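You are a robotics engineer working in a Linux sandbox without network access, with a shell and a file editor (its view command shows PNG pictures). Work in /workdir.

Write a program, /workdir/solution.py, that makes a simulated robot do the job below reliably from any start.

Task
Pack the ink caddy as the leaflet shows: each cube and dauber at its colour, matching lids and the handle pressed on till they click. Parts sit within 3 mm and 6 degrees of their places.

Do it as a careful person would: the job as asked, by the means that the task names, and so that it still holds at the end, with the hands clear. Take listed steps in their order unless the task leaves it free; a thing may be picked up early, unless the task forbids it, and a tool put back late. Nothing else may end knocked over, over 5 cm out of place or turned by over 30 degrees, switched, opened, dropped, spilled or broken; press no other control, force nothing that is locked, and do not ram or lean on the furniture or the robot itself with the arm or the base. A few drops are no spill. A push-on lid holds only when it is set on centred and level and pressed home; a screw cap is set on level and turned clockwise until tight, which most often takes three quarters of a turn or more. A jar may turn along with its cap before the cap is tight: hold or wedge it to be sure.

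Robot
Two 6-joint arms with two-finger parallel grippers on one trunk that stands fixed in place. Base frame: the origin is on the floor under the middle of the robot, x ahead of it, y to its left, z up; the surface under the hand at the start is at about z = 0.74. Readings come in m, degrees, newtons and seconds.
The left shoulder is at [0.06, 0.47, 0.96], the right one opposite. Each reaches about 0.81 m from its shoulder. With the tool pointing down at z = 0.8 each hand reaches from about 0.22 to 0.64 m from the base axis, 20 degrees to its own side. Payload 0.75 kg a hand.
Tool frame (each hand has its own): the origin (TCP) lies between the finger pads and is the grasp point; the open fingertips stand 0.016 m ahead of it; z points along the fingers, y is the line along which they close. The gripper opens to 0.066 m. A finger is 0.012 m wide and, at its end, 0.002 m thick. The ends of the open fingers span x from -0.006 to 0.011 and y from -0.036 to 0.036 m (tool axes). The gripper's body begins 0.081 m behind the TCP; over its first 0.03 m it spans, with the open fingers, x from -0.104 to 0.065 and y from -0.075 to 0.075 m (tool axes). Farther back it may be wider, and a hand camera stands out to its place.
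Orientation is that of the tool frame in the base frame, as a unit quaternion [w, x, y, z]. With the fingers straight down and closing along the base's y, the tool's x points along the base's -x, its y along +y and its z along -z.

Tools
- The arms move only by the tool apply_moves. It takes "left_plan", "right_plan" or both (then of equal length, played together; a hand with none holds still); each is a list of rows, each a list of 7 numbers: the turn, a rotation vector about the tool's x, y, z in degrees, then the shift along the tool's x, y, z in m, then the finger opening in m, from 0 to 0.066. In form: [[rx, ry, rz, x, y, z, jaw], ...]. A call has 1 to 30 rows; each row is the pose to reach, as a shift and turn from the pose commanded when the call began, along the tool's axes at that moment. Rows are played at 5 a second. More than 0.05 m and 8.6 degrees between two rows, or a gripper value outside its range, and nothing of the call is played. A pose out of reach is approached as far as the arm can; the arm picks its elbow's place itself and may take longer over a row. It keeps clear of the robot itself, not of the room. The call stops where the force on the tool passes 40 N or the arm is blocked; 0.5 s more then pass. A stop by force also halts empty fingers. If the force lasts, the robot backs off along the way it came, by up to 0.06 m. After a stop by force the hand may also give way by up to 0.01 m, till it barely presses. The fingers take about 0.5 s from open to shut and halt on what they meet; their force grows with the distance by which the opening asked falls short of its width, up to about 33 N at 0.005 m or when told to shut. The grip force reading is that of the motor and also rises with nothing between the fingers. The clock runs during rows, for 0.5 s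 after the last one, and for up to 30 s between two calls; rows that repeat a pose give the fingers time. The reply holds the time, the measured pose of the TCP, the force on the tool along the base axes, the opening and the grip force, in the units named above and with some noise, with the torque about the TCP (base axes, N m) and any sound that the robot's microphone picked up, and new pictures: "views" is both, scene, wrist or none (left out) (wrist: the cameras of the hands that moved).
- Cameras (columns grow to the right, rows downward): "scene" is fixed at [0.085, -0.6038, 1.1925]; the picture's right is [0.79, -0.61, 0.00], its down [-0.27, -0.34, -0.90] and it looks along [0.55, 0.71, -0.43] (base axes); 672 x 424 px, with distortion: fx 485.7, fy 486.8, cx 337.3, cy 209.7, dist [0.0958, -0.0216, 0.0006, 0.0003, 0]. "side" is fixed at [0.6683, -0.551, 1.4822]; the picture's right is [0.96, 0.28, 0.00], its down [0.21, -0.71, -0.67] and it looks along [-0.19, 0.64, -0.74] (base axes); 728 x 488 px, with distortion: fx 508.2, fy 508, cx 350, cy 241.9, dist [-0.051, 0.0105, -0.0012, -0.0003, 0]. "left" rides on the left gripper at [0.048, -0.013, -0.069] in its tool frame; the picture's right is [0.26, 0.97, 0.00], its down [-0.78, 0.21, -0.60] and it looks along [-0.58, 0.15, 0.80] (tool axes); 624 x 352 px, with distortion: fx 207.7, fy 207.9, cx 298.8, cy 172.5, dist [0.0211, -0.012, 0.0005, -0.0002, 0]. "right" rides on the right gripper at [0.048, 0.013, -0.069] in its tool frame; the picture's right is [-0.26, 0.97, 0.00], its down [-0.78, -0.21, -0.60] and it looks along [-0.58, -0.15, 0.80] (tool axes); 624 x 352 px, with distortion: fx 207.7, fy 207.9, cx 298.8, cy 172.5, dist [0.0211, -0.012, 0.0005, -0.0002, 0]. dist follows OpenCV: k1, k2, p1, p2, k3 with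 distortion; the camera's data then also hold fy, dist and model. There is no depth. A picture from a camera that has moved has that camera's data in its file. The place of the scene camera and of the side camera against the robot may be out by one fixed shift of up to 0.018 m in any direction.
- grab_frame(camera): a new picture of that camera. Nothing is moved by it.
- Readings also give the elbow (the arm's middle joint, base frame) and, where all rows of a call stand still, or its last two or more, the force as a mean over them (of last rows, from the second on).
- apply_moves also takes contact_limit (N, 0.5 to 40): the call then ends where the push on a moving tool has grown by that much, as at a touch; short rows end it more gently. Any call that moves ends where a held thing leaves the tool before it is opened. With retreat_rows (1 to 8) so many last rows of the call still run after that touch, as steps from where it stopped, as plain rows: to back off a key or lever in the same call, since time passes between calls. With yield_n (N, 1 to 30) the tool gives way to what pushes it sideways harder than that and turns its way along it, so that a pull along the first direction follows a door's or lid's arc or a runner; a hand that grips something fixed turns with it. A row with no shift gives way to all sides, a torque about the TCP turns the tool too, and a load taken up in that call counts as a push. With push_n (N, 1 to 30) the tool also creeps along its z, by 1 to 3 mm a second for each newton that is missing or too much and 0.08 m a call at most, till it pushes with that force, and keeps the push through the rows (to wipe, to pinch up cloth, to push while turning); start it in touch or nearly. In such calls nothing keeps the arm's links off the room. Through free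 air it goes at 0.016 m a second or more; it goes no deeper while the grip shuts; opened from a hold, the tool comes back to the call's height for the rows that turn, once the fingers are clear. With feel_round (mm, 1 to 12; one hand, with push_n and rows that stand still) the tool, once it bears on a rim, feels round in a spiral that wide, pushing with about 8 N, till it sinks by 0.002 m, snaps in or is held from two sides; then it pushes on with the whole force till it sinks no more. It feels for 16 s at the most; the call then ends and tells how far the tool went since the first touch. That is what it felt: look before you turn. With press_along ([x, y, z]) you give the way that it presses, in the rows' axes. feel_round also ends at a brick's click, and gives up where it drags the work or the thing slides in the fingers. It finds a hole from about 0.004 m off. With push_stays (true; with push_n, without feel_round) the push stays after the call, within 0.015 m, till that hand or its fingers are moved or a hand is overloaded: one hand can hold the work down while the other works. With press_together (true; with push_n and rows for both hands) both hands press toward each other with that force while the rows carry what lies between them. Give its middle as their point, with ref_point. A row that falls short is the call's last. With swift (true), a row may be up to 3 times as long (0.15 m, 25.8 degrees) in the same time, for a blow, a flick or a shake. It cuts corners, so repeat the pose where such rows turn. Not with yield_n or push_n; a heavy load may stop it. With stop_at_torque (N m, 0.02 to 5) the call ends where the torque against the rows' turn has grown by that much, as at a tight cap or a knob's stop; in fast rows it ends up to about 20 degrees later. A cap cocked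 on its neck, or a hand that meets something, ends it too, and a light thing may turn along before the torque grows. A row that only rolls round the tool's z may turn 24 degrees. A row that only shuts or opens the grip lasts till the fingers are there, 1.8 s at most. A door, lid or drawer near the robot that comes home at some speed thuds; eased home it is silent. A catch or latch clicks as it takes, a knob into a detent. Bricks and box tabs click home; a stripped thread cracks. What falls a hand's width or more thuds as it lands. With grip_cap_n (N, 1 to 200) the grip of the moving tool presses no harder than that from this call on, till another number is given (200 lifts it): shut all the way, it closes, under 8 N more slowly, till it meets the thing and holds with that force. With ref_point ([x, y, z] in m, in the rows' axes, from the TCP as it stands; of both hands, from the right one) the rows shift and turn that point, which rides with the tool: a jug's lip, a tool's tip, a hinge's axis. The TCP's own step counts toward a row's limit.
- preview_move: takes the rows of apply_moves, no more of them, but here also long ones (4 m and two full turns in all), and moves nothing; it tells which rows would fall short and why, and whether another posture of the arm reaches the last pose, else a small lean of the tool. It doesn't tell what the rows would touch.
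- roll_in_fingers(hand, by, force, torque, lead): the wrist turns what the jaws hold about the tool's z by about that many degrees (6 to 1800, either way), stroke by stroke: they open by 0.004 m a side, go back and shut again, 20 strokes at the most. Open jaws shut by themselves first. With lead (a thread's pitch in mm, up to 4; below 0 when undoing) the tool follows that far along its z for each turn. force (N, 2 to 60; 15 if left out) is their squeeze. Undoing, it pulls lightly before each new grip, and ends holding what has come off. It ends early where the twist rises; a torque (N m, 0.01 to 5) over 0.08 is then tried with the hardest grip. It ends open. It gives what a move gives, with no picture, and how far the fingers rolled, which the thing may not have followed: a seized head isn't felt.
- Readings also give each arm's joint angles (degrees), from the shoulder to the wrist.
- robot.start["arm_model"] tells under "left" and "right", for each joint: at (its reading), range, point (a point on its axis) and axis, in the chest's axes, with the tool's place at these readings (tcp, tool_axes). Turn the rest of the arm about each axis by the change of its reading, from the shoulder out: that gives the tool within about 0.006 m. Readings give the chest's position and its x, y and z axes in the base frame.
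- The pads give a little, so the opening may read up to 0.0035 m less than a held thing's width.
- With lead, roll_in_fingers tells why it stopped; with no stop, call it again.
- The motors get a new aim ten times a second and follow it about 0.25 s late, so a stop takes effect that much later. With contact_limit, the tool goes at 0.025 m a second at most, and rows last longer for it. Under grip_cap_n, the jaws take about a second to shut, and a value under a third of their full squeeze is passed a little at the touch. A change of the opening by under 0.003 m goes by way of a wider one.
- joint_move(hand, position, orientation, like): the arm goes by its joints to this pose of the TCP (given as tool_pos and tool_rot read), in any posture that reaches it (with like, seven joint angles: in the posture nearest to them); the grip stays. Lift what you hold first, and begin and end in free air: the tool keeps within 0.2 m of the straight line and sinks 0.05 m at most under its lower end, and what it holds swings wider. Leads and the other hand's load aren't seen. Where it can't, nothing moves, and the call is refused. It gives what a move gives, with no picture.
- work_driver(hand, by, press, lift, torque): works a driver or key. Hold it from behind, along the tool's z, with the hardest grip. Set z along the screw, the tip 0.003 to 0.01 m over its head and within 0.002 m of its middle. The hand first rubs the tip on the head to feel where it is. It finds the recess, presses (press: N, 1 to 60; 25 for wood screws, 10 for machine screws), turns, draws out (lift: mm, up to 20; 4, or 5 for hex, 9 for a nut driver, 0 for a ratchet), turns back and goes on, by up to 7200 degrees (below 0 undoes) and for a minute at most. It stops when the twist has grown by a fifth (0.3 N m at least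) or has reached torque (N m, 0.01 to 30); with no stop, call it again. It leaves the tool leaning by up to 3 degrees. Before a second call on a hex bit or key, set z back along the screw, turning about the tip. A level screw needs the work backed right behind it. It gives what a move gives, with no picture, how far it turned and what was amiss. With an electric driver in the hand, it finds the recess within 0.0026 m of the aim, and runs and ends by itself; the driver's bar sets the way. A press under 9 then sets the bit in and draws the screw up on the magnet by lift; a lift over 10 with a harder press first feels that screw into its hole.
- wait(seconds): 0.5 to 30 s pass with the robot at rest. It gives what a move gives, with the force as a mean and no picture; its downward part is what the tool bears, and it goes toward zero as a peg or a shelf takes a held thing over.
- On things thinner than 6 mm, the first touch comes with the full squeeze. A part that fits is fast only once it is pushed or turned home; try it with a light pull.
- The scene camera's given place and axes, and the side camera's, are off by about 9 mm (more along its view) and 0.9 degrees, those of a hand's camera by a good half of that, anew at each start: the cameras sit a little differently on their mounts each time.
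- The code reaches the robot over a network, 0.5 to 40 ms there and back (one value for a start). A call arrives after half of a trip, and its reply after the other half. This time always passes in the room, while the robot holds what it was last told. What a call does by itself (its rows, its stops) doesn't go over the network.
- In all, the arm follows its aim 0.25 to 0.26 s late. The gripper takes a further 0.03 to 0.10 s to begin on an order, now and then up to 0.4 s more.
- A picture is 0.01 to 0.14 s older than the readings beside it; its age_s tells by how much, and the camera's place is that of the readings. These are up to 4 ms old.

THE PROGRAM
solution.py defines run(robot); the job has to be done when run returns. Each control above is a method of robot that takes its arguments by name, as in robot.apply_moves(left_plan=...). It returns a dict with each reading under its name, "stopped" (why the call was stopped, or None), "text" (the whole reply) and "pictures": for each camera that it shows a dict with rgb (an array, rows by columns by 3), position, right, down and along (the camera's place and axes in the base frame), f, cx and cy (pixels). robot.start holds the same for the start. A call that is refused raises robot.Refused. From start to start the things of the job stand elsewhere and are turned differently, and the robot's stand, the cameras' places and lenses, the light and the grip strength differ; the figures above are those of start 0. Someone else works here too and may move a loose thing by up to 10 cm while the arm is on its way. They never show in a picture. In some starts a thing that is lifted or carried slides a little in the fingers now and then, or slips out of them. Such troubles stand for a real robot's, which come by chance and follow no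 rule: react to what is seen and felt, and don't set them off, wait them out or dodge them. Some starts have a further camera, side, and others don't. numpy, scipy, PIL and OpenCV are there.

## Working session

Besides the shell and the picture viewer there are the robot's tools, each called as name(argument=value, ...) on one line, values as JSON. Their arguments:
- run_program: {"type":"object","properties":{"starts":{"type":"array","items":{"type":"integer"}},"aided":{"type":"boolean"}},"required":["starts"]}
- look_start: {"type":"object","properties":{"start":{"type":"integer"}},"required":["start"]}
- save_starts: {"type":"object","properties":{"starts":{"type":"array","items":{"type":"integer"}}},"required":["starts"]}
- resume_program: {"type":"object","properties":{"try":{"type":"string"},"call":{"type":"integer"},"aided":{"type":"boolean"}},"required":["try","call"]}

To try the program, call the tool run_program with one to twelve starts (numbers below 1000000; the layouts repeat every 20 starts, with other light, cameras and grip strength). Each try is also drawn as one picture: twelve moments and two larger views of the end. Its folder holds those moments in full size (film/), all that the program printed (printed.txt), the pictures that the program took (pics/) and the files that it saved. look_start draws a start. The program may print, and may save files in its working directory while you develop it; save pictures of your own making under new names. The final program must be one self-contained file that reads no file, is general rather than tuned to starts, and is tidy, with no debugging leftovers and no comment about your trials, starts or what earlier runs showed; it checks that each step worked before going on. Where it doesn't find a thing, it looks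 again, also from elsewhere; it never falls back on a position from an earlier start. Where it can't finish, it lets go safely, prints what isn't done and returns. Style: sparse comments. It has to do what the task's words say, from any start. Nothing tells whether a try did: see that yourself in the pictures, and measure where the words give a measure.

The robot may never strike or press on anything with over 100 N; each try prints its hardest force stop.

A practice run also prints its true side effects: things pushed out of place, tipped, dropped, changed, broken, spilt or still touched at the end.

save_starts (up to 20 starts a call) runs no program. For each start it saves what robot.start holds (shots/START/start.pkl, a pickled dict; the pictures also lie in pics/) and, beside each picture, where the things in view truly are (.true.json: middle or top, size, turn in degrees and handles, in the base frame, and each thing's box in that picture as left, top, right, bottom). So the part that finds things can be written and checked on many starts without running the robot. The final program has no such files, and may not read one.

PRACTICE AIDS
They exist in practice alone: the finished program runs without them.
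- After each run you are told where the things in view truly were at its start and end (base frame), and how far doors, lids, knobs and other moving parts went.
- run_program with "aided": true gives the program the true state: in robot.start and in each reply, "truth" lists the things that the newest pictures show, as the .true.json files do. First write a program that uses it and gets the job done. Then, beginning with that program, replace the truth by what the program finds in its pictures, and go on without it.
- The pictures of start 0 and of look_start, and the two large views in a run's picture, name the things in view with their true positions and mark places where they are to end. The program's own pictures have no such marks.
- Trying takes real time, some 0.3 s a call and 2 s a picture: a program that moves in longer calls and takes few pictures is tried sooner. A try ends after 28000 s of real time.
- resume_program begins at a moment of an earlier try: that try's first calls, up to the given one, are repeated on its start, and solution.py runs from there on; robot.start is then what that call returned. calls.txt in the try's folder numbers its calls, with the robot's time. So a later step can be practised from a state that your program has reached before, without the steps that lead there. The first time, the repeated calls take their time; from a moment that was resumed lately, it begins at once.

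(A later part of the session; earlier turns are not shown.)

```bash
cd /workdir && ls && cat cfg.py && cat mk.sh && wc -l src/*
```

```text
C7.pkl
__pycache__
a1.py
a10.py
a11.py
a12.py
a13.py
a2.py
a3.py
a4.py
a5.py
a6.py
a7.py
a8.py
a9.py
b1.py
b10.py
b11.py
b12.py
b13.py
b14.py
b15.py
b16.py
b17.py
b2.py
b3.py
b4.py
b5.py
b6.py
b7.py
b8.py
b9.py
bench
bench.py
c7.pkl
caddyfit.pkl
cal0.pkl
cal7.pkl
cfg.py
dev
dv.py
e1.py
e2.py
ed.py
ev.py
exp1.py
exp10.py
exp11.py
exp12.py
exp2.py
exp3.py
exp4.py
exp5.py
exp6.py
exp7.py
exp8.py
exp9.py
exp_common.py
fitcaddy.py
h1.py
h2.py
h3.py
h65.pkl
h65b.pkl
handle.pkl
held2.pkl
lg.py
m7.pkl
mk.sh
mkbench.py
mont.py
p1.py
p2.py
p3.py
p4.py
p5.py
p6.py
p7.py
pics
rec.py
runs
shots
show_truth.py
solution.py
src
src_ctx11
src_ctx12
src_ctx4
src_ctx5
src_ctx7
src_ctx8
start0
state1.pkl
state2.pkl
sv.py
t1.py
t10.py
t11.py
t12.py
t13.py
t14.py
t15.py
t16.py
t17.py
t18.py
t19.py
t2.py
t20.py
t21.py
t22.py
t23.py
t24.py
t25.py
t26.py
t27.py
t28.py
t29.py
t3.py
t30.py
t4.py
t5.py
t6.py
t7.py
t8.py
t9.py
u1.py
u10.py
u11.py
u12.py
u13.py
u14.py
u15.py
u16.py
u17.py
u18.py
u19.py
u2.py
u3.py
u4.py
u5.py
u6.py
u7.py
u8.py
u9.py
v
w1.py
w2.py
w3.py
w4.py
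w5.py
x1.py
x2.py
x3.py
y1.py
y10.py
y11.py
y12.py
y2.py
y3.py
y4.py
y5.py
y6.py
y7.py
y8.py
y9.py
z1.py
z10.py
z2.py
z3.py
z4.py
z5.py
z6.py
z7.py
z8.py
z9.py
most=330
def drops(dice, scene): return {"handle": int(dice.integers(3, 75))}
def setup(job, g): job.scene.steps[:] = [[job.scene.handle]]
#!/bin/bash
# mk.sh: dev build (with logging);  mk.sh final: the plain program
cd /workdir
if [ "$1" = final ]; then cat src/[a-z]_*.py > solution.py; else cat src/[a-z]_*.py rec.py > solution.py; fi
python -m py_compile solution.py
   213 src/a_geometry.py
   196 src/b_vision.py
   152 src/c_caddy.py
    76 src/d_hand.py
    66 src/e_calibration.py
   301 src/f_parts.py
   182 src/g_arm.py
   250 src/h_scene.py
   161 src/i_plan.py
   470 src/j_job.py
  2067 total
```

```bash
cd /workdir && cat src/a_geometry.py src/b_vision.py
```

```text
"""Packs the ink caddy in the leaflet's order: cubes, lids, daubers, handle.

The caddy is drawn into reach of both arms. All poses come from fitting the edges of
simple models to the wrist pictures; the caddy also serves to calibrate the arms.
"""
import itertools
from contextlib import suppress
from copy import copy

import cv2
import numpy as np
from scipy.optimize import least_squares, linear_sum_assignment
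from scipy.spatial.transform import Rotation

rad, deg, norm = np.radians, np.degrees, np.linalg.norm
MM = 0.001
X, Y, Z = np.eye(3)
CORNERS = np.array(list(itertools.product((-1, 1), repeat=3)))
TABLE = 0.74


# ---------------------------------------------------------------- geometry

def frame(R=np.eye(3), p=(0, 0, 0)):
    """A pose, or a stack of poses."""
    T = np.zeros((*np.broadcast_shapes(np.shape(R)[:-2], np.shape(p)[:-1]), 4, 4))
    T[..., :3, :3], T[..., :3, 3], T[..., 3, 3] = R, p, 1
    return T


def shift(x=0, y=0, z=0):
    return frame(p=(x, y, z))


def inv(T):
    R = T[..., :3, :3].swapaxes(-1, -2)
    return frame(R, -(R @ T[..., :3, 3:])[..., 0])


def apply(T, points):
    if T.ndim > 2:
        return points @ T[..., :3, :3].swapaxes(-1, -2) + T[..., None, :3, 3]
    return np.asarray(points) @ T[:3, :3].T + T[:3, 3]


def moved(T, step):
    return frame(T[..., :3, :3], T[..., :3, 3] + step)


def about(axis):
    """The function that gives the rotations about this axis."""
    cross = np.cross(np.eye(3), axis)

    def rotation(angle):
        angle = np.asarray(angle)[..., None, None]
        return np.eye(3) + np.sin(angle) * cross + (1 - np.cos(angle)) * (cross @ cross)
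    return rotation


ry, rz = about(Y), about(Z)


def turn(vector):
    return cv2.Rodrigues(np.asarray(vector, float))[0]


def turn_of(R):
    return Rotation.from_matrix(R).as_rotvec()


def twist(x):
    return frame(turn(x[:3]), x[3:6])


def twist_of(T):
    return np.r_[turn_of(T[:3, :3]), T[:3, 3]]


def apart(A, B):
    """The distance between two poses, and the angle in degrees."""
    change = twist_of(inv(A) @ B)
    return norm(change[3:]), deg(norm(change[:3]))


def flat(x, y, yaw=0.0, z=TABLE):
    return frame(rz(yaw), (x, y, z))


def yaw_of(T):
    return np.arctan2(T[1, 0], T[0, 0])


def tilt_of(T):
    return deg(np.arccos(np.clip(T[2, 2], -1, 1)))


def unit(v):
    v = np.asarray(v, float)
    return v / np.sqrt(v * v @ np.ones((v.shape[-1], 1)) + 1e-24)


def largest(v):
    return np.maximum(np.maximum(v[..., 0], v[..., 1]), v[..., 2])


def wrap(angle, period=2 * np.pi):
    return (angle + period / 2) % period - period / 2


def spread(degrees, millimetres):
    """Standard deviations of a twist."""
    return np.r_[rad(np.broadcast_to(degrees, 3)), MM * np.broadcast_to(millimetres, 3)]


def pointing(position, heading=0.0, lean=0.0):
    """Tool pose with the fingers down, leaning by so many degrees toward the heading."""
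    return frame(rz(rad(heading)) @ ry(np.pi - rad(lean)), position)


class Box:
    def __init__(self, pose, half):
        self.pose, self.half = pose, np.asarray(half, float)

    def placed(self, T):
        return Box(T @ self.pose, self.half)

    def distance(self, points):
        beyond = abs((points - self.pose[:3, 3]) @ self.pose[:3, :3]) - self.half
        return np.sqrt(np.maximum(beyond, 0) ** 2 @ np.ones(3)) + np.minimum(largest(beyond), 0)

    def hides(self, points, eye, margin=0.0):
        """Whether the box lies between each point and the eye."""
        start = (points - self.pose[:3, 3]) @ self.pose[:3, :3]
        way = (eye - points) @ self.pose[:3, :3] + 1e-12
        middle, span = -start / way, (self.half + margin) / abs(way)
        enter, leave = largest(middle - span), -largest(-middle - span)
        return (enter < leave) & (leave > 0) & (enter < 1)

    def crust(self, step):
        """Points on the surface, at most a step apart."""
        grid = np.stack(np.meshgrid(*[np.linspace(-1, 1, int(2 * half / step) + 2) for half in self.half]), -1).reshape(-1, 3)
        return apply(self.pose, grid[abs(grid).max(1) == 1] * self.half)

    @property
    def corners(self):
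        return apply(self.pose, CORNERS * self.half)


def block(half_x, half_y, bottom, top, x=0.0, y=0.0):
    """An upright box, given in millimetres."""
    return Box(shift(x * MM, y * MM, (bottom + top) / 2 * MM), np.array([half_x, half_y, (top - bottom) / 2]) * MM)


# ---------------------------------------------------------------- kinematics

SIDE, OTHER = {"left": 1, "right": -1}, {"left": "right", "right": "left"}
UPPER_ARM, BEND, FOREARM, HAND = np.hypot(0.0596, 0.3), np.arctan2(0.0596, 0.3), 0.3, 0.1997
LOWEST, HIGHEST = rad([-170, -60, 26, -120, 9, -168]), rad([170, 67, 150, 120, 120, 168])


def shoulder(hand):
    return np.array([0.06, 0.47 * SIDE[hand], 0.96])


def bearing(hand, spot):
    x, y, _ = spot - shoulder(hand)
    return deg(np.arctan2(y, x))


def forward(hand, q):
    s = -SIDE[hand]
    waist = rz(s * q[0])
    forearm = waist @ ry(q[1] + q[2])
    R = forearm @ rz(s * q[3]) @ ry(q[4]) @ rz(s * q[5])
    upper = waist @ ry(q[1] + BEND)[:, 2] * UPPER_ARM
    return frame(R, shoulder(hand) + upper + forearm[:, 2] * FOREARM + R[:, 2] * HAND)


def inverse(hand, T):
    """Joint angles for tool poses; beyond reach, those of the nearly stretched arm."""
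    s = -SIDE[hand]
    x, y, z = np.moveaxis(T[..., :3, 3] - T[..., :3, 2] * HAND - shoulder(hand), -1, 0)
    c = np.clip((x * x + y * y + z * z - UPPER_ARM ** 2 - FOREARM ** 2) / (2 * UPPER_ARM * FOREARM), -1, 0.985)
    bend, waist = np.arccos(c), np.arctan2(y, x)
    upper = np.arctan2(np.hypot(x, y), z) - np.arctan2(FOREARM * np.sin(bend), UPPER_ARM + FOREARM * c)
    M = (rz(waist) @ ry(upper + bend)).swapaxes(-1, -2) @ T[..., :3, :3]
    return np.stack([s * waist, upper - BEND, bend + BEND, s * np.arctan2(M[..., 1, 2], M[..., 0, 2]),
                     np.arccos(np.clip(M[..., 2, 2], -1, 1)), s * np.arctan2(M[..., 2, 1], -M[..., 2, 0])], -1)


def jacobian(hand, q):
    """Twist of the tool, in its own frame, for each joint."""
    back = inv(forward(hand, q))
    return np.array([twist_of(back @ forward(hand, q + step)) for step in np.eye(6) * 1e-6]).T / 1e-6


def joints_read(hand, reply):
    """Joint angles from both the joints' and the tool's readings."""
    q = rad(reply[f"{hand}_joint angles"])[[0, 1, 3, 4, 5, 6]]
    w, x, y, z = reply[f"{hand}_tool_rot"]
    read = frame(Rotation.from_quat([x, y, z, w]).as_matrix(), reply[f"{hand}_tool_pos"])
    J = jacobian(hand, q) / spread(0.06, 0.1)[:, None]
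    miss = twist_of(inv(forward(hand, q)) @ read) / spread(0.06, 0.1)
    return q + np.linalg.solve(J.T @ J + np.eye(6) / rad(0.045) ** 2, J.T @ miss)


def nominal_mount(hand):
    s = SIDE[hand]
    along = unit([-0.5756, 0.1522 * s, 0.8034])
    right = unit(np.cross(along, Z)) * np.sign(np.cross(along, Z)[1])
    return frame(np.c_[right, np.cross(along, right), along], (0.048, -0.013 * s, -0.069))


# ---------------------------------------------------------------- pictures and edge fitting

DARK = -np.ones(3) / np.sqrt(3)
HUES = {"red": (-5, 12, 0.36), "orange": (22, 6, 0.56), "yellow": (48, 10, 0.45),
        "green": (114, 24, 0.25), "blue": (217, 14, 0.35), "purple": (265, 18, 0.3)}

# ranges of hue, saturation and brightness, relative to the caddy's white
SHADES = {"walnut": (2, 36, 0.16, 0.8, 0.03, 0.88), "wood": (17, 52, 0.22, 0.63, 0.08, 9), "black": (-360, 360, -1, 2, -1, 0.38),
          "label": (-360, 360, -1, 0.26, 0.3, 9), "paper": (-360, 360, -1, 0.1, 0.5, 9),
          "table": (148, 202, 0.07, 0.3, 0.2, 9), "felt": (205, 260, 0.04, 0.25, 0.2, 0.75)}
SHADES.update({name: (hue - by, hue + by, least, 2, 0.12, 9) for name, (hue, by, least) in HUES.items()})
SHADES.update({"pale " + name: (hue - by, hue + by + 5, 0.4 * least + 0.1, 2, 0.12, 9) for name, (hue, by, least) in HUES.items()})
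GLARING = {"pale orange", "pale yellow"}


def sample(image, pixels):
    grid = np.asarray(pixels, np.float32)
    values = cv2.remap(image, grid.reshape(len(grid), -1, 2), None, cv2.INTER_LINEAR)
    return values.reshape(*grid.shape[:-1], *image.shape[2:])


class View:
    """An undistorted wrist picture, with the joint angles and the opening at which it was taken."""

    def __init__(self, picture, hand, q, opening):
        self.hand, self.q, self.opening = hand, q, opening
        self.focal = np.array([picture["f"], picture.get("fy", picture["f"])])
        self.middle = np.array([picture["cx"], picture["cy"]])
        rgb = cv2.GaussianBlur(np.float32(picture["rgb"]), (0, 0), 0.55)
        lens = np.array([[self.focal[0], 0, self.middle[0]], [0, self.focal[1], self.middle[1]], [0, 0, 1]])
        grid, _ = cv2.initUndistortRectifyMap(lens, np.float64(picture.get("dist", np.zeros(5))), None, lens, rgb.shape[1::-1], cv2.CV_32FC2)
        self.rgb = np.maximum(cv2.remap(rgb, grid, None, cv2.INTER_CUBIC, borderMode=cv2.BORDER_REPLICATE), 0)
        self.free = 255 * np.uint8(((grid > 1) & (grid < np.array(rgb.shape[1::-1]) - 2)).all(2))
        self.pose = self.tool = self.white = None
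        self.shades = {}

    def pixels(self, points):
        """Projects points given in the camera's frame."""
        return points[..., :2] / np.maximum(points[..., 2:], MM) * self.focal + self.middle

    def project(self, points):
        return self.pixels((points - self.pose[:3, 3]) @ self.pose[:3, :3])

    def on_plane(self, pixel, heights):
        ray = self.pose[:3, :3] @ np.r_[(pixel - self.middle) / self.focal, 1]
        return self.pose[:3, 3] + np.multiply.outer((heights - self.pose[2, 3]) / min(ray[2], -0.02), ray)

    def usable(self, pixels):
        return sample(self.free, pixels) > 252

    def shows(self, points):
        return self.usable(self.project(np.atleast_2d(points)))

    def shade(self, name):
        """How well each pixel has this colour, from 0 to 255. An overexposed channel counts as the brightest."""
        if name not in self.shades:
            balanced = self.rgb / np.float32(self.white)
            balanced = np.where(self.rgb > 251, largest(balanced)[..., None], balanced)
            hue, saturation, value = cv2.split(cv2.cvtColor(balanced, cv2.COLOR_RGB2HSV))
            hue[hue > 310] -= 360
            limits, degree = list(SHADES[name]), 255.0
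            if name in GLARING:
                glare = self.rgb[..., 0] > 249
                limits[:3] = limits[0] + 5 * glare, limits[1] + 15 * glare, limits[2] - 0.1 * glare
            for level, low, high, soft in zip((hue, saturation, value), limits[::2], limits[1::2], (4, 0.08, 0.1)):
                degree = degree * np.clip(0.5 + np.minimum(level - low, high - level) / soft, 0, 1)
            self.shades[name] = np.uint8(degree)
        return self.shades[name]

    def has(self, name, pixels):
        return sample(self.shade(name), pixels) / 255

    def patches(self, name, tile):
        """Middle and area of each patch of this colour, cut into tiles of so many pixels."""
        mask = np.uint8(self.shade(name) & self.free > 127)
        mask = cv2.morphologyEx(cv2.morphologyEx(mask, cv2.MORPH_CLOSE, np.ones((5, 5))), cv2.MORPH_OPEN, np.ones((3, 3)))
        mask[::tile] = mask[:, ::tile] = 0
        _, _, stats, middles = cv2.connectedComponentsWithStats(mask)
        return list(zip(middles[1:], stats[1:, cv2.CC_STAT_AREA]))


def table_grid(cell):
    return np.meshgrid(np.arange(0.12, 0.9, cell), np.arange(-0.6, 0.7, cell))


def match_pattern(image, cell, pattern, size, yaws):
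    """The best place of a pattern in a picture of the table from above, for each yaw; the best of these first."""
    x, y = table_grid(cell)
    a, b = np.meshgrid(*[np.arange(-size, size + 1) * cell] * 2)
    matches = []
    for yaw in rad(yaws):
        kernel = pattern(a * np.cos(yaw) + b * np.sin(yaw), b * np.cos(yaw) - a * np.sin(yaw))
        score = cv2.filter2D(np.float32(image), -1, np.float32(kernel), borderType=cv2.BORDER_CONSTANT)
        best = np.unravel_index(score.argmax(), score.shape)
        matches.append((score[best], flat(x[best], y[best], yaw)))
    return [pose for _, pose in sorted(matches, key=lambda match: -match[0])]


def edge_rows(points, along, inward, contrast):
    """Edge samples: place, direction, the way to the inner side, and the colour step going in."""
    return np.concatenate(np.broadcast_arrays(*map(np.atleast_2d, (points, along, inward, contrast))), 1).astype(float)


def edges_at(T, edges):
    return edge_rows(apply(T, edges[:, :3]), edges[:, 3:6] @ T[:3, :3].T, edges[:, 6:9] @ T[:3, :3].T, edges[:, 9:])


def line_edge(a, b, inward, contrast, count):
    a, b = np.asarray(a, float), np.asarray(b, float)
    return edge_rows(a + (b - a) * ((np.arange(count) + 0.8) / (count + 0.6))[:, None], unit(b - a), inward, contrast)


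def circle_edge(centre, radius, contrast, count=16):
    a = np.arange(count) * 2 * np.pi / count
    out = np.c_[np.cos(a), np.sin(a), 0 * a]
    return edge_rows(centre + radius * out, np.cross(Z, out), -out, contrast)


def square_edges(centre, half_x, half_y, contrast, count):
    corners = centre + np.array([[1, 1, 0], [-1, 1, 0], [-1, -1, 0], [1, -1, 0]]) * [half_x, half_y, 0]
    return np.vstack([line_edge(a, b, unit(centre - (a + b) / 2), contrast, count)
                      for a, b in zip(corners, np.roll(corners, -1, 0))])


def match_edges(view, T, edges, reach):
    """Seeks each edge across its line. Gives which are in view, their normals, the place found and its strength."""
    points = apply(T, edges[:, :3])
    at = view.pixels(points)
    along = view.pixels(points + 1e-4 * edges[:, 3:6] @ T[:3, :3].T) - at
    inward = view.pixels(points + 1e-4 * edges[:, 6:9] @ T[:3, :3].T) - at
    normal = unit(along[:, ::-1] * [-1, 1])
    normal *= np.where((normal * inward).sum(1) < 0, -1, 1)[:, None]
    steps = np.arange(-reach - 1, reach + 1.1, 0.5)
    track = at[:, None] + normal[:, None] * steps[:, None]
    colours = sample(view.rgb, track)
    outer, inner = colours[:, :3].mean(1) + 20, colours[:, -3:].mean((1, 2))
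    gain = np.clip(110 / (inner + 10), 1, 3)[:, None] * outer.mean(1, keepdims=True) / outer
    level = (colours * (gain * edges[:, 9:])[:, None]).sum(2)
    free = view.usable(track)
    slope = level[:, 2:] - level[:, :-2]
    before, here, after = slope[:, :-2], slope[:, 1:-1], slope[:, 2:]
    peaks = (here >= before) & (here >= after) & (here > 2.5) & free[:, :-4] & free[:, 4:]
    merit = peaks * np.sqrt(np.maximum(here, 0)) * np.exp(-0.5 * (steps[2:-2] / (0.7 * reach)) ** 2)
    pick = np.arange(len(edges)), merit.argmax(1)
    a, b, c = before[pick], here[pick], after[pick]
    offset = steps[2:-2][pick[1]] + 0.25 * (a - c) / np.minimum(a - 2 * b + c, -1e-6)
    seen = free[:, len(steps) // 2] & (points[:, 2] > 0.015)
    return seen, normal, at + normal * offset[:, None], np.where(peaks[pick] & seen, b, 0)


class Fit:
    """A fitted pose, with the share and number of the model's visible edge samples that lie on real edges."""

    def __init__(self, pose, share=0.0, count=0.0, information=None, hidden=0.0):
        self.pose, self.share, self.count, self.information, self.hidden = pose, share, count, information, hidden


def fit_pose(views, model, pose, sigma, reaches=(6, 4, 3, 2, 2), others=(), prior=None):
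    """Refines a pose on the views. The model gives its edge samples for an eye in its own frame."""
    prior = inv(pose if prior is None else prior)
    fit = Fit(pose)
    for reach in reaches:
        rows, misses, strengths, visible, hidden = [], [], [], 0, 0
        for view in views:
            eye = view.pose[:3, 3]
            edges = model(apply(inv(pose), eye))
            for box in others:
                behind = box.hides(apply(pose, edges[:, :3]), eye, MM)
                edges, hidden = edges[~behind], hidden + behind.sum()
            if not len(edges):
                continue
            T = inv(view.pose) @ pose
            seen, normal, found, strength = match_edges(view, T, edges, reach)
            visible += seen.sum()
            use = strength > 0
            points, normal = edges[use, :3], normal[use]
            local = apply(T, points)
            at = view.pixels(local)
            by_shift = np.stack([((view.pixels(local + 1e-5 * T[:3, k]) - at) * normal).sum(1) for k in range(3)], 1) / 1e-5
            rows.append(np.c_[np.cross(points, by_shift), by_shift])
            misses.append(((found[use] - at) * normal).sum(1))
            strengths.append(np.minimum(strength[use] / 10, 1))
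        if sum(map(len, misses)) < 8:
            return Fit(pose)
        J, miss, strength = np.vstack(rows), np.concatenate(misses), np.concatenate(strengths)
        off, step = twist_of(prior @ pose), np.zeros(6)
        for scale in np.array([0.5, 0.3, 0.2, 0.2]) * reach:
            weight = strength / (1 + ((miss - J @ step) / scale) ** 2) ** 2 / (0.4 * reach) ** 2
            information = J.T @ (J * weight[:, None])
            step = np.linalg.solve(information + np.diag(sigma ** -2.0), J.T @ (weight * miss) - off / sigma ** 2)
        pose = pose @ twist(step)
        count = (strength * np.exp(-0.5 * ((miss - J @ step) / 0.7) ** 2)).sum()
        fit = Fit(pose, count / visible, count, information, hidden / (hidden + visible))
    return fit
```

```bash
cd /workdir && cat src/c_caddy.py src/d_hand.py src/e_calibration.py
```

```text
# ---------------------------------------------------------------- the caddy

PITCH, DECK, SPINE, POCKET_FLOOR = 56 * MM, 20 * MM, 32 * MM, 14 * MM
SLOTS = [(column, row) for row in (1, -1) for column in (-1, 0, 1)]
CADDY_BOXES = [block(100, 82, 0, 20), block(98, 29, 20, 32)]


def pocket(slot, height=POCKET_FLOOR):
    return np.array([slot[0] * PITCH, slot[1] * 51 * MM, height])


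def colour_bar(slot):
    return np.array([slot[0] * PITCH, slot[1] * 74.5 * MM, DECK])


def hole(slot, height=SPINE):
    return np.array([slot[0] * PITCH, slot[1] * 15 * MM, height])


def caddy_marks():
    rows = []
    for slot in SLOTS:
        rows += [square_edges(pocket(slot, DECK), 17.1 * MM, 17.1 * MM, DARK, 5), circle_edge(hole(slot), 11.3 * MM, DARK)]
        for s in (-1, 1):
            middle = colour_bar(slot) + s * 3.5 * MM * Y
            rows += [line_edge(middle - 13 * MM * X, middle + 13 * MM * X, -s * Y, DARK, 4),
                     edge_rows(colour_bar(slot) + s * 14.9 * MM * X, Y, -s * X, DARK)]
    for s in (-1, 1):
        rows += [square_edges(np.array([s * 87 * MM, 0, SPINE]), 5.25 * MM, 7.25 * MM, DARK, 2),
                 line_edge((-0.09, s * 0.08, DECK), (0.09, s * 0.08, DECK), s * Y, DARK, 14)]
        rows += [line_edge((s * 0.098, t * 0.035, DECK), (s * 0.098, t * 0.075, DECK), s * X, DARK, 4) for t in (-1, 1)]
    return np.vstack(rows)


CADDY_MARKS = caddy_marks()


def caddy_edges(eye):
    behind = CADDY_BOXES[1].hides(CADDY_MARKS[:, :3], eye, 1.5 * MM)
    return CADDY_MARKS[~behind | (CADDY_MARKS[:, 2] > DECK + MM)]


def band_pass(image, valid):
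    def blur(sigma):
        return cv2.GaussianBlur(image * valid, (0, 0), sigma) / (cv2.GaussianBlur(valid, (0, 0), sigma) + 1e-3)
    return np.tanh(3 * (blur(0.8) - blur(5))) * valid


def caddy_pattern(u, v):
    u, v = abs(u), abs(v)
    across = np.minimum(u, abs(u - PITCH))
    dark = (across < 0.017) & (abs(v - 0.051) < 0.017) | (np.hypot(across, v - 0.015) < 0.011)
    dark |= (across < 0.015) & (abs(v - 0.0745) < 0.0035)
    pattern = np.float32(np.where((u > 0.098) | (v > 0.08), -0.6, -1.0 * dark))
    return band_pass(pattern, np.ones_like(pattern))


def seek_caddy(view, last, cargo):
    """Finds the caddy, with these boxes on it, anywhere in a view; it is turned by no more than a right angle from its last pose."""
    x, y = table_grid(3 * MM)
    pixels = view.project(np.stack([x, y, 0 * x + TABLE + 0.024], -1))
    image = band_pass(np.log(sample(view.rgb.min(2), pixels) + 12), np.float32(view.usable(pixels)))
    guesses = match_pattern(image, 3 * MM, caddy_pattern, 46, deg(yaw_of(last)) + np.arange(-90, 90, 5))

    def best_fit(poses):
        fits = [fit_pose([view], caddy_edges, pose, spread(4, 15), (8, 6, 5, 4, 3, 2, 2), [box.placed(pose) for box in cargo])
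                for pose in poses]
        return max(fits, key=lambda fit: fit.count)
    # most of the pattern also fits one pocket further along
    pose = best_fit(guesses[:6]).pose
    return best_fit([pose @ shift(column * PITCH) for column in (0, -1, 1)])


def caddy_white(views, poses):
    """The caddy's white, from the spots that are not overexposed. The spine's side lies in a warm shade."""
    deck = [(u, v, 20) for u in (-88, -28, 28, 88) for v in (-72, -60, -45, 45, 60, 72)] + [(u, 0, 32) for u in (-72, -28, 28, 72)]
    lit, shaded = [], []
    for view, pose in zip(views, poses):
        side = [(u, 29 * np.sign(apply(inv(pose), view.pose[:3, 3])[1]), 26) for u in range(-75, 76, 30)]
        for colours, spots in ((lit, deck), (shaded, side)):
            spots = apply(pose, np.array(spots) * MM)
            colours += list(sample(view.rgb, view.project(spots))[view.shows(spots)])
    colours = np.array(lit + [colour / (1.04, 1, 0.95) for colour in shaded])
    usable = colours[np.argsort(colours.max(1))[:max(6, (colours.max(1) < 245).sum())]]
    return np.median(usable / usable.mean(1, keepdims=True), 0) * np.median(np.mean(lit, 1))


def read_slots(views, caddy):
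    """Which slot has which colour, from the bars and rings printed on the caddy."""
    ring = circle_edge(np.zeros(3), 10 * MM, DARK, 8)[:, :3]
    votes = np.zeros((6, 6))
    for view, (i, colour), (j, slot) in itertools.product(views, enumerate(HUES), enumerate(SLOTS)):
        marks = apply(caddy, np.r_[colour_bar(slot) + np.outer(np.linspace(-10, 10, 8) * MM, X), hole(slot) + ring])
        votes[i, j] += view.has("pale " + colour, view.project(marks)) @ view.shows(marks)
    return {colour: SLOTS[j] for colour, j in zip(HUES, linear_sum_assignment(-votes)[1])}


# ---------------------------------------------------------------- the mats and the leaflet

MAT = 9 * MM
LIGHT = unit([1, 0.5, 0])
RACK, SOCKETS = block(14, 116, 9, 21.3, 70), [block(13.8, 12.1, 9, 24.5, 67.8, y) for y in (-87, 87)]
RACK_HOLES = np.array([(70, y, 21.3) for y in range(-100, 101, 40)]) * MM
LEAFLET = Box(frame(ry(rad(28))) @ shift(0.01, 0, 0.149), (0.014, 0.215, 0.155))


def top_edges(box, contrast, count):
    return square_edges(box.pose[:3, 3] + box.half * Z, *box.half[:2], contrast, count)


class Mat:
    """A felt mat with the wooden holders that are fixed on it."""

    def __init__(self, felt, holders, marks):
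        self.felt, self.holders, self.pose = felt, holders, None
        self.marks = np.vstack([top_edges(felt, DARK, 25), *marks])

    def edges(self, eye):
        return self.marks


def both_mats():
    holes = [circle_edge(spot, 8.5 * MM, DARK, 10) for spot in RACK_HOLES]
    return {"left": Mat(block(91.3, 129.5, -20, 9), [RACK], [top_edges(RACK, LIGHT, 14), *holes]),
            "right": Mat(block(96.5, 130, -20, 9), SOCKETS, [top_edges(box, LIGHT, 5) for box in SOCKETS])}


def against_table(views, name, height):
    """A picture from above that is 1 where the views show this colour and -1 where they show the table."""
    x, y = table_grid(4 * MM)
    total, count = 0, 0.5
    for view in views:
        pixels = view.project(np.stack([x, y, 0 * x + TABLE + height], -1))
        table, free = view.has("table", pixels), view.usable(pixels)
        total, count = total + free * (view.has(name, pixels) * (1 - table) - table), count + free
    return total / count


def seek_mat(views, hand):
    def pattern(u, v):
        outside = np.maximum(abs(u) - 0.094, abs(v) - 0.13)
        return -np.sign(outside) * (abs(outside) < 0.02)
    image = against_table(views, "felt", MAT) * (SIDE[hand] * table_grid(4 * MM)[1] > 0)
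    return match_pattern(image, 4 * MM, pattern, 45, np.arange(-44, 45, 2))[0]


def seek_leaflet(views):
    def pattern(u, v):
        return np.where((u > 0) & (abs(v) < 0.21), 1, -1) * (abs(u) < 0.016) * (abs(v) < 0.226)
    return match_pattern(against_table(views, "paper", 0), 4 * MM, pattern, 60, np.arange(-30, 31, 1.5))[0]


# ---------------------------------------------------------------- the gripper

OPEN = 0.066
TIP = np.array([3.5, 0, 16]) * MM
WEDGE = np.array([[-1.5, 0, 16], [8.5, 0, 16], [8.5, 1.8, 16], [-1.5, 1.8, 16], [-27, 7.2, -55], [19, 7, -50],
                  [19.5, 26.5, -39], [-27, 25, -55]]) * MM
KNUCKLE = np.array([[22.5 + 7.6 * np.cos(a), y, -52.3 + 7.6 * np.sin(a)]
                    for a in rad(range(0, 360, 20)) for y in (6.8, 24.5)]) * MM
ROOT = np.array([[x, y, z] for x, z in ((23, -50), (23, -76), (-25, -58), (-10, -76)) for y in (6.8, 24.5)]) * MM


def on_finger(points, side, opening):
    return (np.asarray(points) + Y * opening / 2) * [1, side, 1]


def shell(low, high, step):
    """Points on the sides and the front of a box, given in millimetres."""
    ticks = [np.linspace(a, b, int((b - a) / by) + 2) for a, b, by in zip(low, high, (step, step, 40))]
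    points = np.stack(np.meshgrid(*ticks), -1).reshape(-1, 3)
    return points[((points == low) | (points == high))[:, :2].any(1) | (points[:, 2] == high[2])] * MM


RIBS = np.r_[WEDGE[:4], [WEDGE[2:4].mean(0)]], np.r_[WEDGE[4:], [WEDGE[6:].mean(0)]]
FINGER = np.vstack([*(RIBS[0] + share * (RIBS[1] - RIBS[0]) for share in np.linspace(0, 1, 9) ** 1.4), KNUCKLE[::5], ROOT])
# the finger rail, the bracket, the camera and the wrist, each with a margin
BODY = np.vstack([shell((-30, -79, -105), (30, 79, -72), 16), shell((-108, -31, -115), (-40, 31, -77), 16),
                  shell((38, -30, -90), (70, 30, -56), 16), shell((-36, -36, -235), (36, 36, -125), 40)])


def gripper(opening):
    return np.vstack([on_finger(FINGER, 1, opening), on_finger(FINGER, -1, opening), BODY])


def upward(tool):
    """The steepest way out between the fingers."""
    return unit(Z - tool[..., 2:3, 1] * tool[..., :3, 1])


def finger_edges(opening):
    rows = []
    for side in (1, -1):
        far, near, outer, far_root, near_root = on_finger(np.r_[WEDGE[:3], [[-0.0234, 0.00615, -0.045],
                                                                           [0.01664, 0.0203, -0.025]]], side, opening)
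        rows += [line_edge(far, far_root, [1, side, 0], DARK, 24), line_edge(outer, near_root, [-1, -side, 0], DARK, 14),
                 line_edge(far + MM * X, near - MM * X, -Z, DARK, 3)]
    return np.vstack(rows)


def paint(view, points, margin):
    """Takes the outline of points, given in the camera's frame, out of the usable picture."""
    corners = np.clip(view.pixels(points), -5000, 5000)
    hull = cv2.convexHull(corners.round().astype(np.int32))
    cv2.fillConvexPoly(view.free, hull, 0)
    cv2.polylines(view.free, [hull], True, 0, 2 * margin + 1)


def hide_fingers(view, mount):
    for side in (1, -1):
        for piece, margin in ((WEDGE, 2), (KNUCKLE, 4), (ROOT, 6)):
            paint(view, apply(inv(mount), on_finger(piece, side, view.opening)), margin)


def fit_fingers(view, hand):
    """The tool's pose in the camera's frame, from the outline of the empty fingers. It is sought with their inner edges levelled out."""
    edges, nominal = finger_edges(view.opening), inv(nominal_mount(hand))
    view.pose, grey = np.eye(4), np.uint8(view.rgb.mean(2).clip(0, 255))
    levelled, best = copy(view), Fit(nominal)
    levelled.rgb = np.maximum(view.rgb, np.float32(1.6 * np.median(grey[grey <= cv2.threshold(grey, 0, 255, cv2.THRESH_OTSU)[0]])))
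    for step in sorted(itertools.product(np.arange(-12, 13, 6) * MM, repeat=3), key=norm):
        fit = fit_pose([levelled], lambda eye: edges, nominal @ shift(*step), spread(0.6, 5), (16, 12, 8, 5, 3, 2, 2), prior=nominal)
        best = max(best, fit, key=lambda f: f.share)
        if best.share > 0.88:
            break
    return fit_pose([view], lambda eye: edges, best.pose, spread(0.6, 5), (2, 2, 2), prior=nominal)


# ---------------------------------------------------------------- calibration

def whitening(fit, floor):
    covariance = np.linalg.inv(fit.information + np.diag(spread(10, 50) ** -2.0)) + np.diag(floor ** 2)
    return np.linalg.cholesky(np.linalg.inv(covariance)).T


class Calibration:
    """Joint offsets, hand shifts and camera mounts of both arms, from sightings of the fingers, the caddy and the mats."""

    def __init__(self):
        self.errors = {hand: np.zeros(15) for hand in SIDE}
        self.mounts = {hand: nominal_mount(hand) for hand in SIDE}
        self.fingers, self.whites, self.sightings, self.places = {}, {}, [], {}
        self.dead_ends = {hand: [] for hand in SIDE}

    def tool(self, hand, q):
        return forward(hand, q + self.errors[hand][:6]) @ shift(*self.errors[hand][6:9])

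    def joints(self, hand, T):
        return wrap(inverse(hand, T @ shift(*-self.errors[hand][6:9])) - self.errors[hand][:6])

    def place(self, view):
        view.tool = self.tool(view.hand, view.q)
        view.pose, view.white = view.tool @ self.mounts[view.hand], self.whites.get(view.hand)

    def add_fingers(self, hand, fit):
        self.fingers[hand] = fit.pose, whitening(fit, spread(0.15, 0.2))
        self.mounts[hand] = inv(fit.pose)

    def add_sighting(self, mark, view, fit):
        """Notes the sight of a thing that lies flat on the table, and has not moved since it was seen under this mark."""
        self.places.setdefault(mark, np.r_[fit.pose[:2, 3], yaw_of(fit.pose)])
        self.sightings.append((whitening(fit, spread(0.15, 0.5)), view.hand, view.q, inv(view.pose) @ fit.pose, mark))

    def pose_of(self, mark):
        return flat(*self.places[mark])

    def miss(self, hand, q, seen, mark):
        return twist_of(inv(self.tool(hand, q) @ self.mounts[hand] @ seen) @ self.pose_of(mark))

    def agrees(self, mark):
        """Whether the sightings under a mark fit together, without a far shift of a hand."""
        misses = [self.miss(*sighting)[3:] for _, *sighting in self.sightings if sighting[-1] == mark]
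        return norm([*misses, *(error[6:9] for error in self.errors.values())], axis=1).max() < 0.012

    def forget(self, mark):
        self.sightings = [sighting for sighting in self.sightings if sighting[-1] != mark]
        self.solve()

    def solve(self):
        def take(x):
            self.errors, self.places = dict(zip(SIDE, x[:30].reshape(2, 15))), dict(zip(self.places, x[30:].reshape(-1, 3)))
            self.mounts = {hand: twist(self.errors[hand][9:]) @ inv(self.fingers[hand][0]) for hand in SIDE}

        def misses(x):
            take(x)
            rows = [weight @ self.miss(*sighting) for weight, *sighting in self.sightings]
            for hand, error in self.errors.items():
                rows += [error[:6] / rad([1.5, 0.8, 0.8, 3, 2, 3]), error[6:9] / (3 * MM), self.fingers[hand][1] @ error[9:]]
            return np.concatenate(rows)

        start = np.concatenate([*self.errors.values(), *self.places.values()])
        take(least_squares(misses, start, loss="soft_l1", f_scale=2, x_scale=0.01, ftol=1e-3).x)
```

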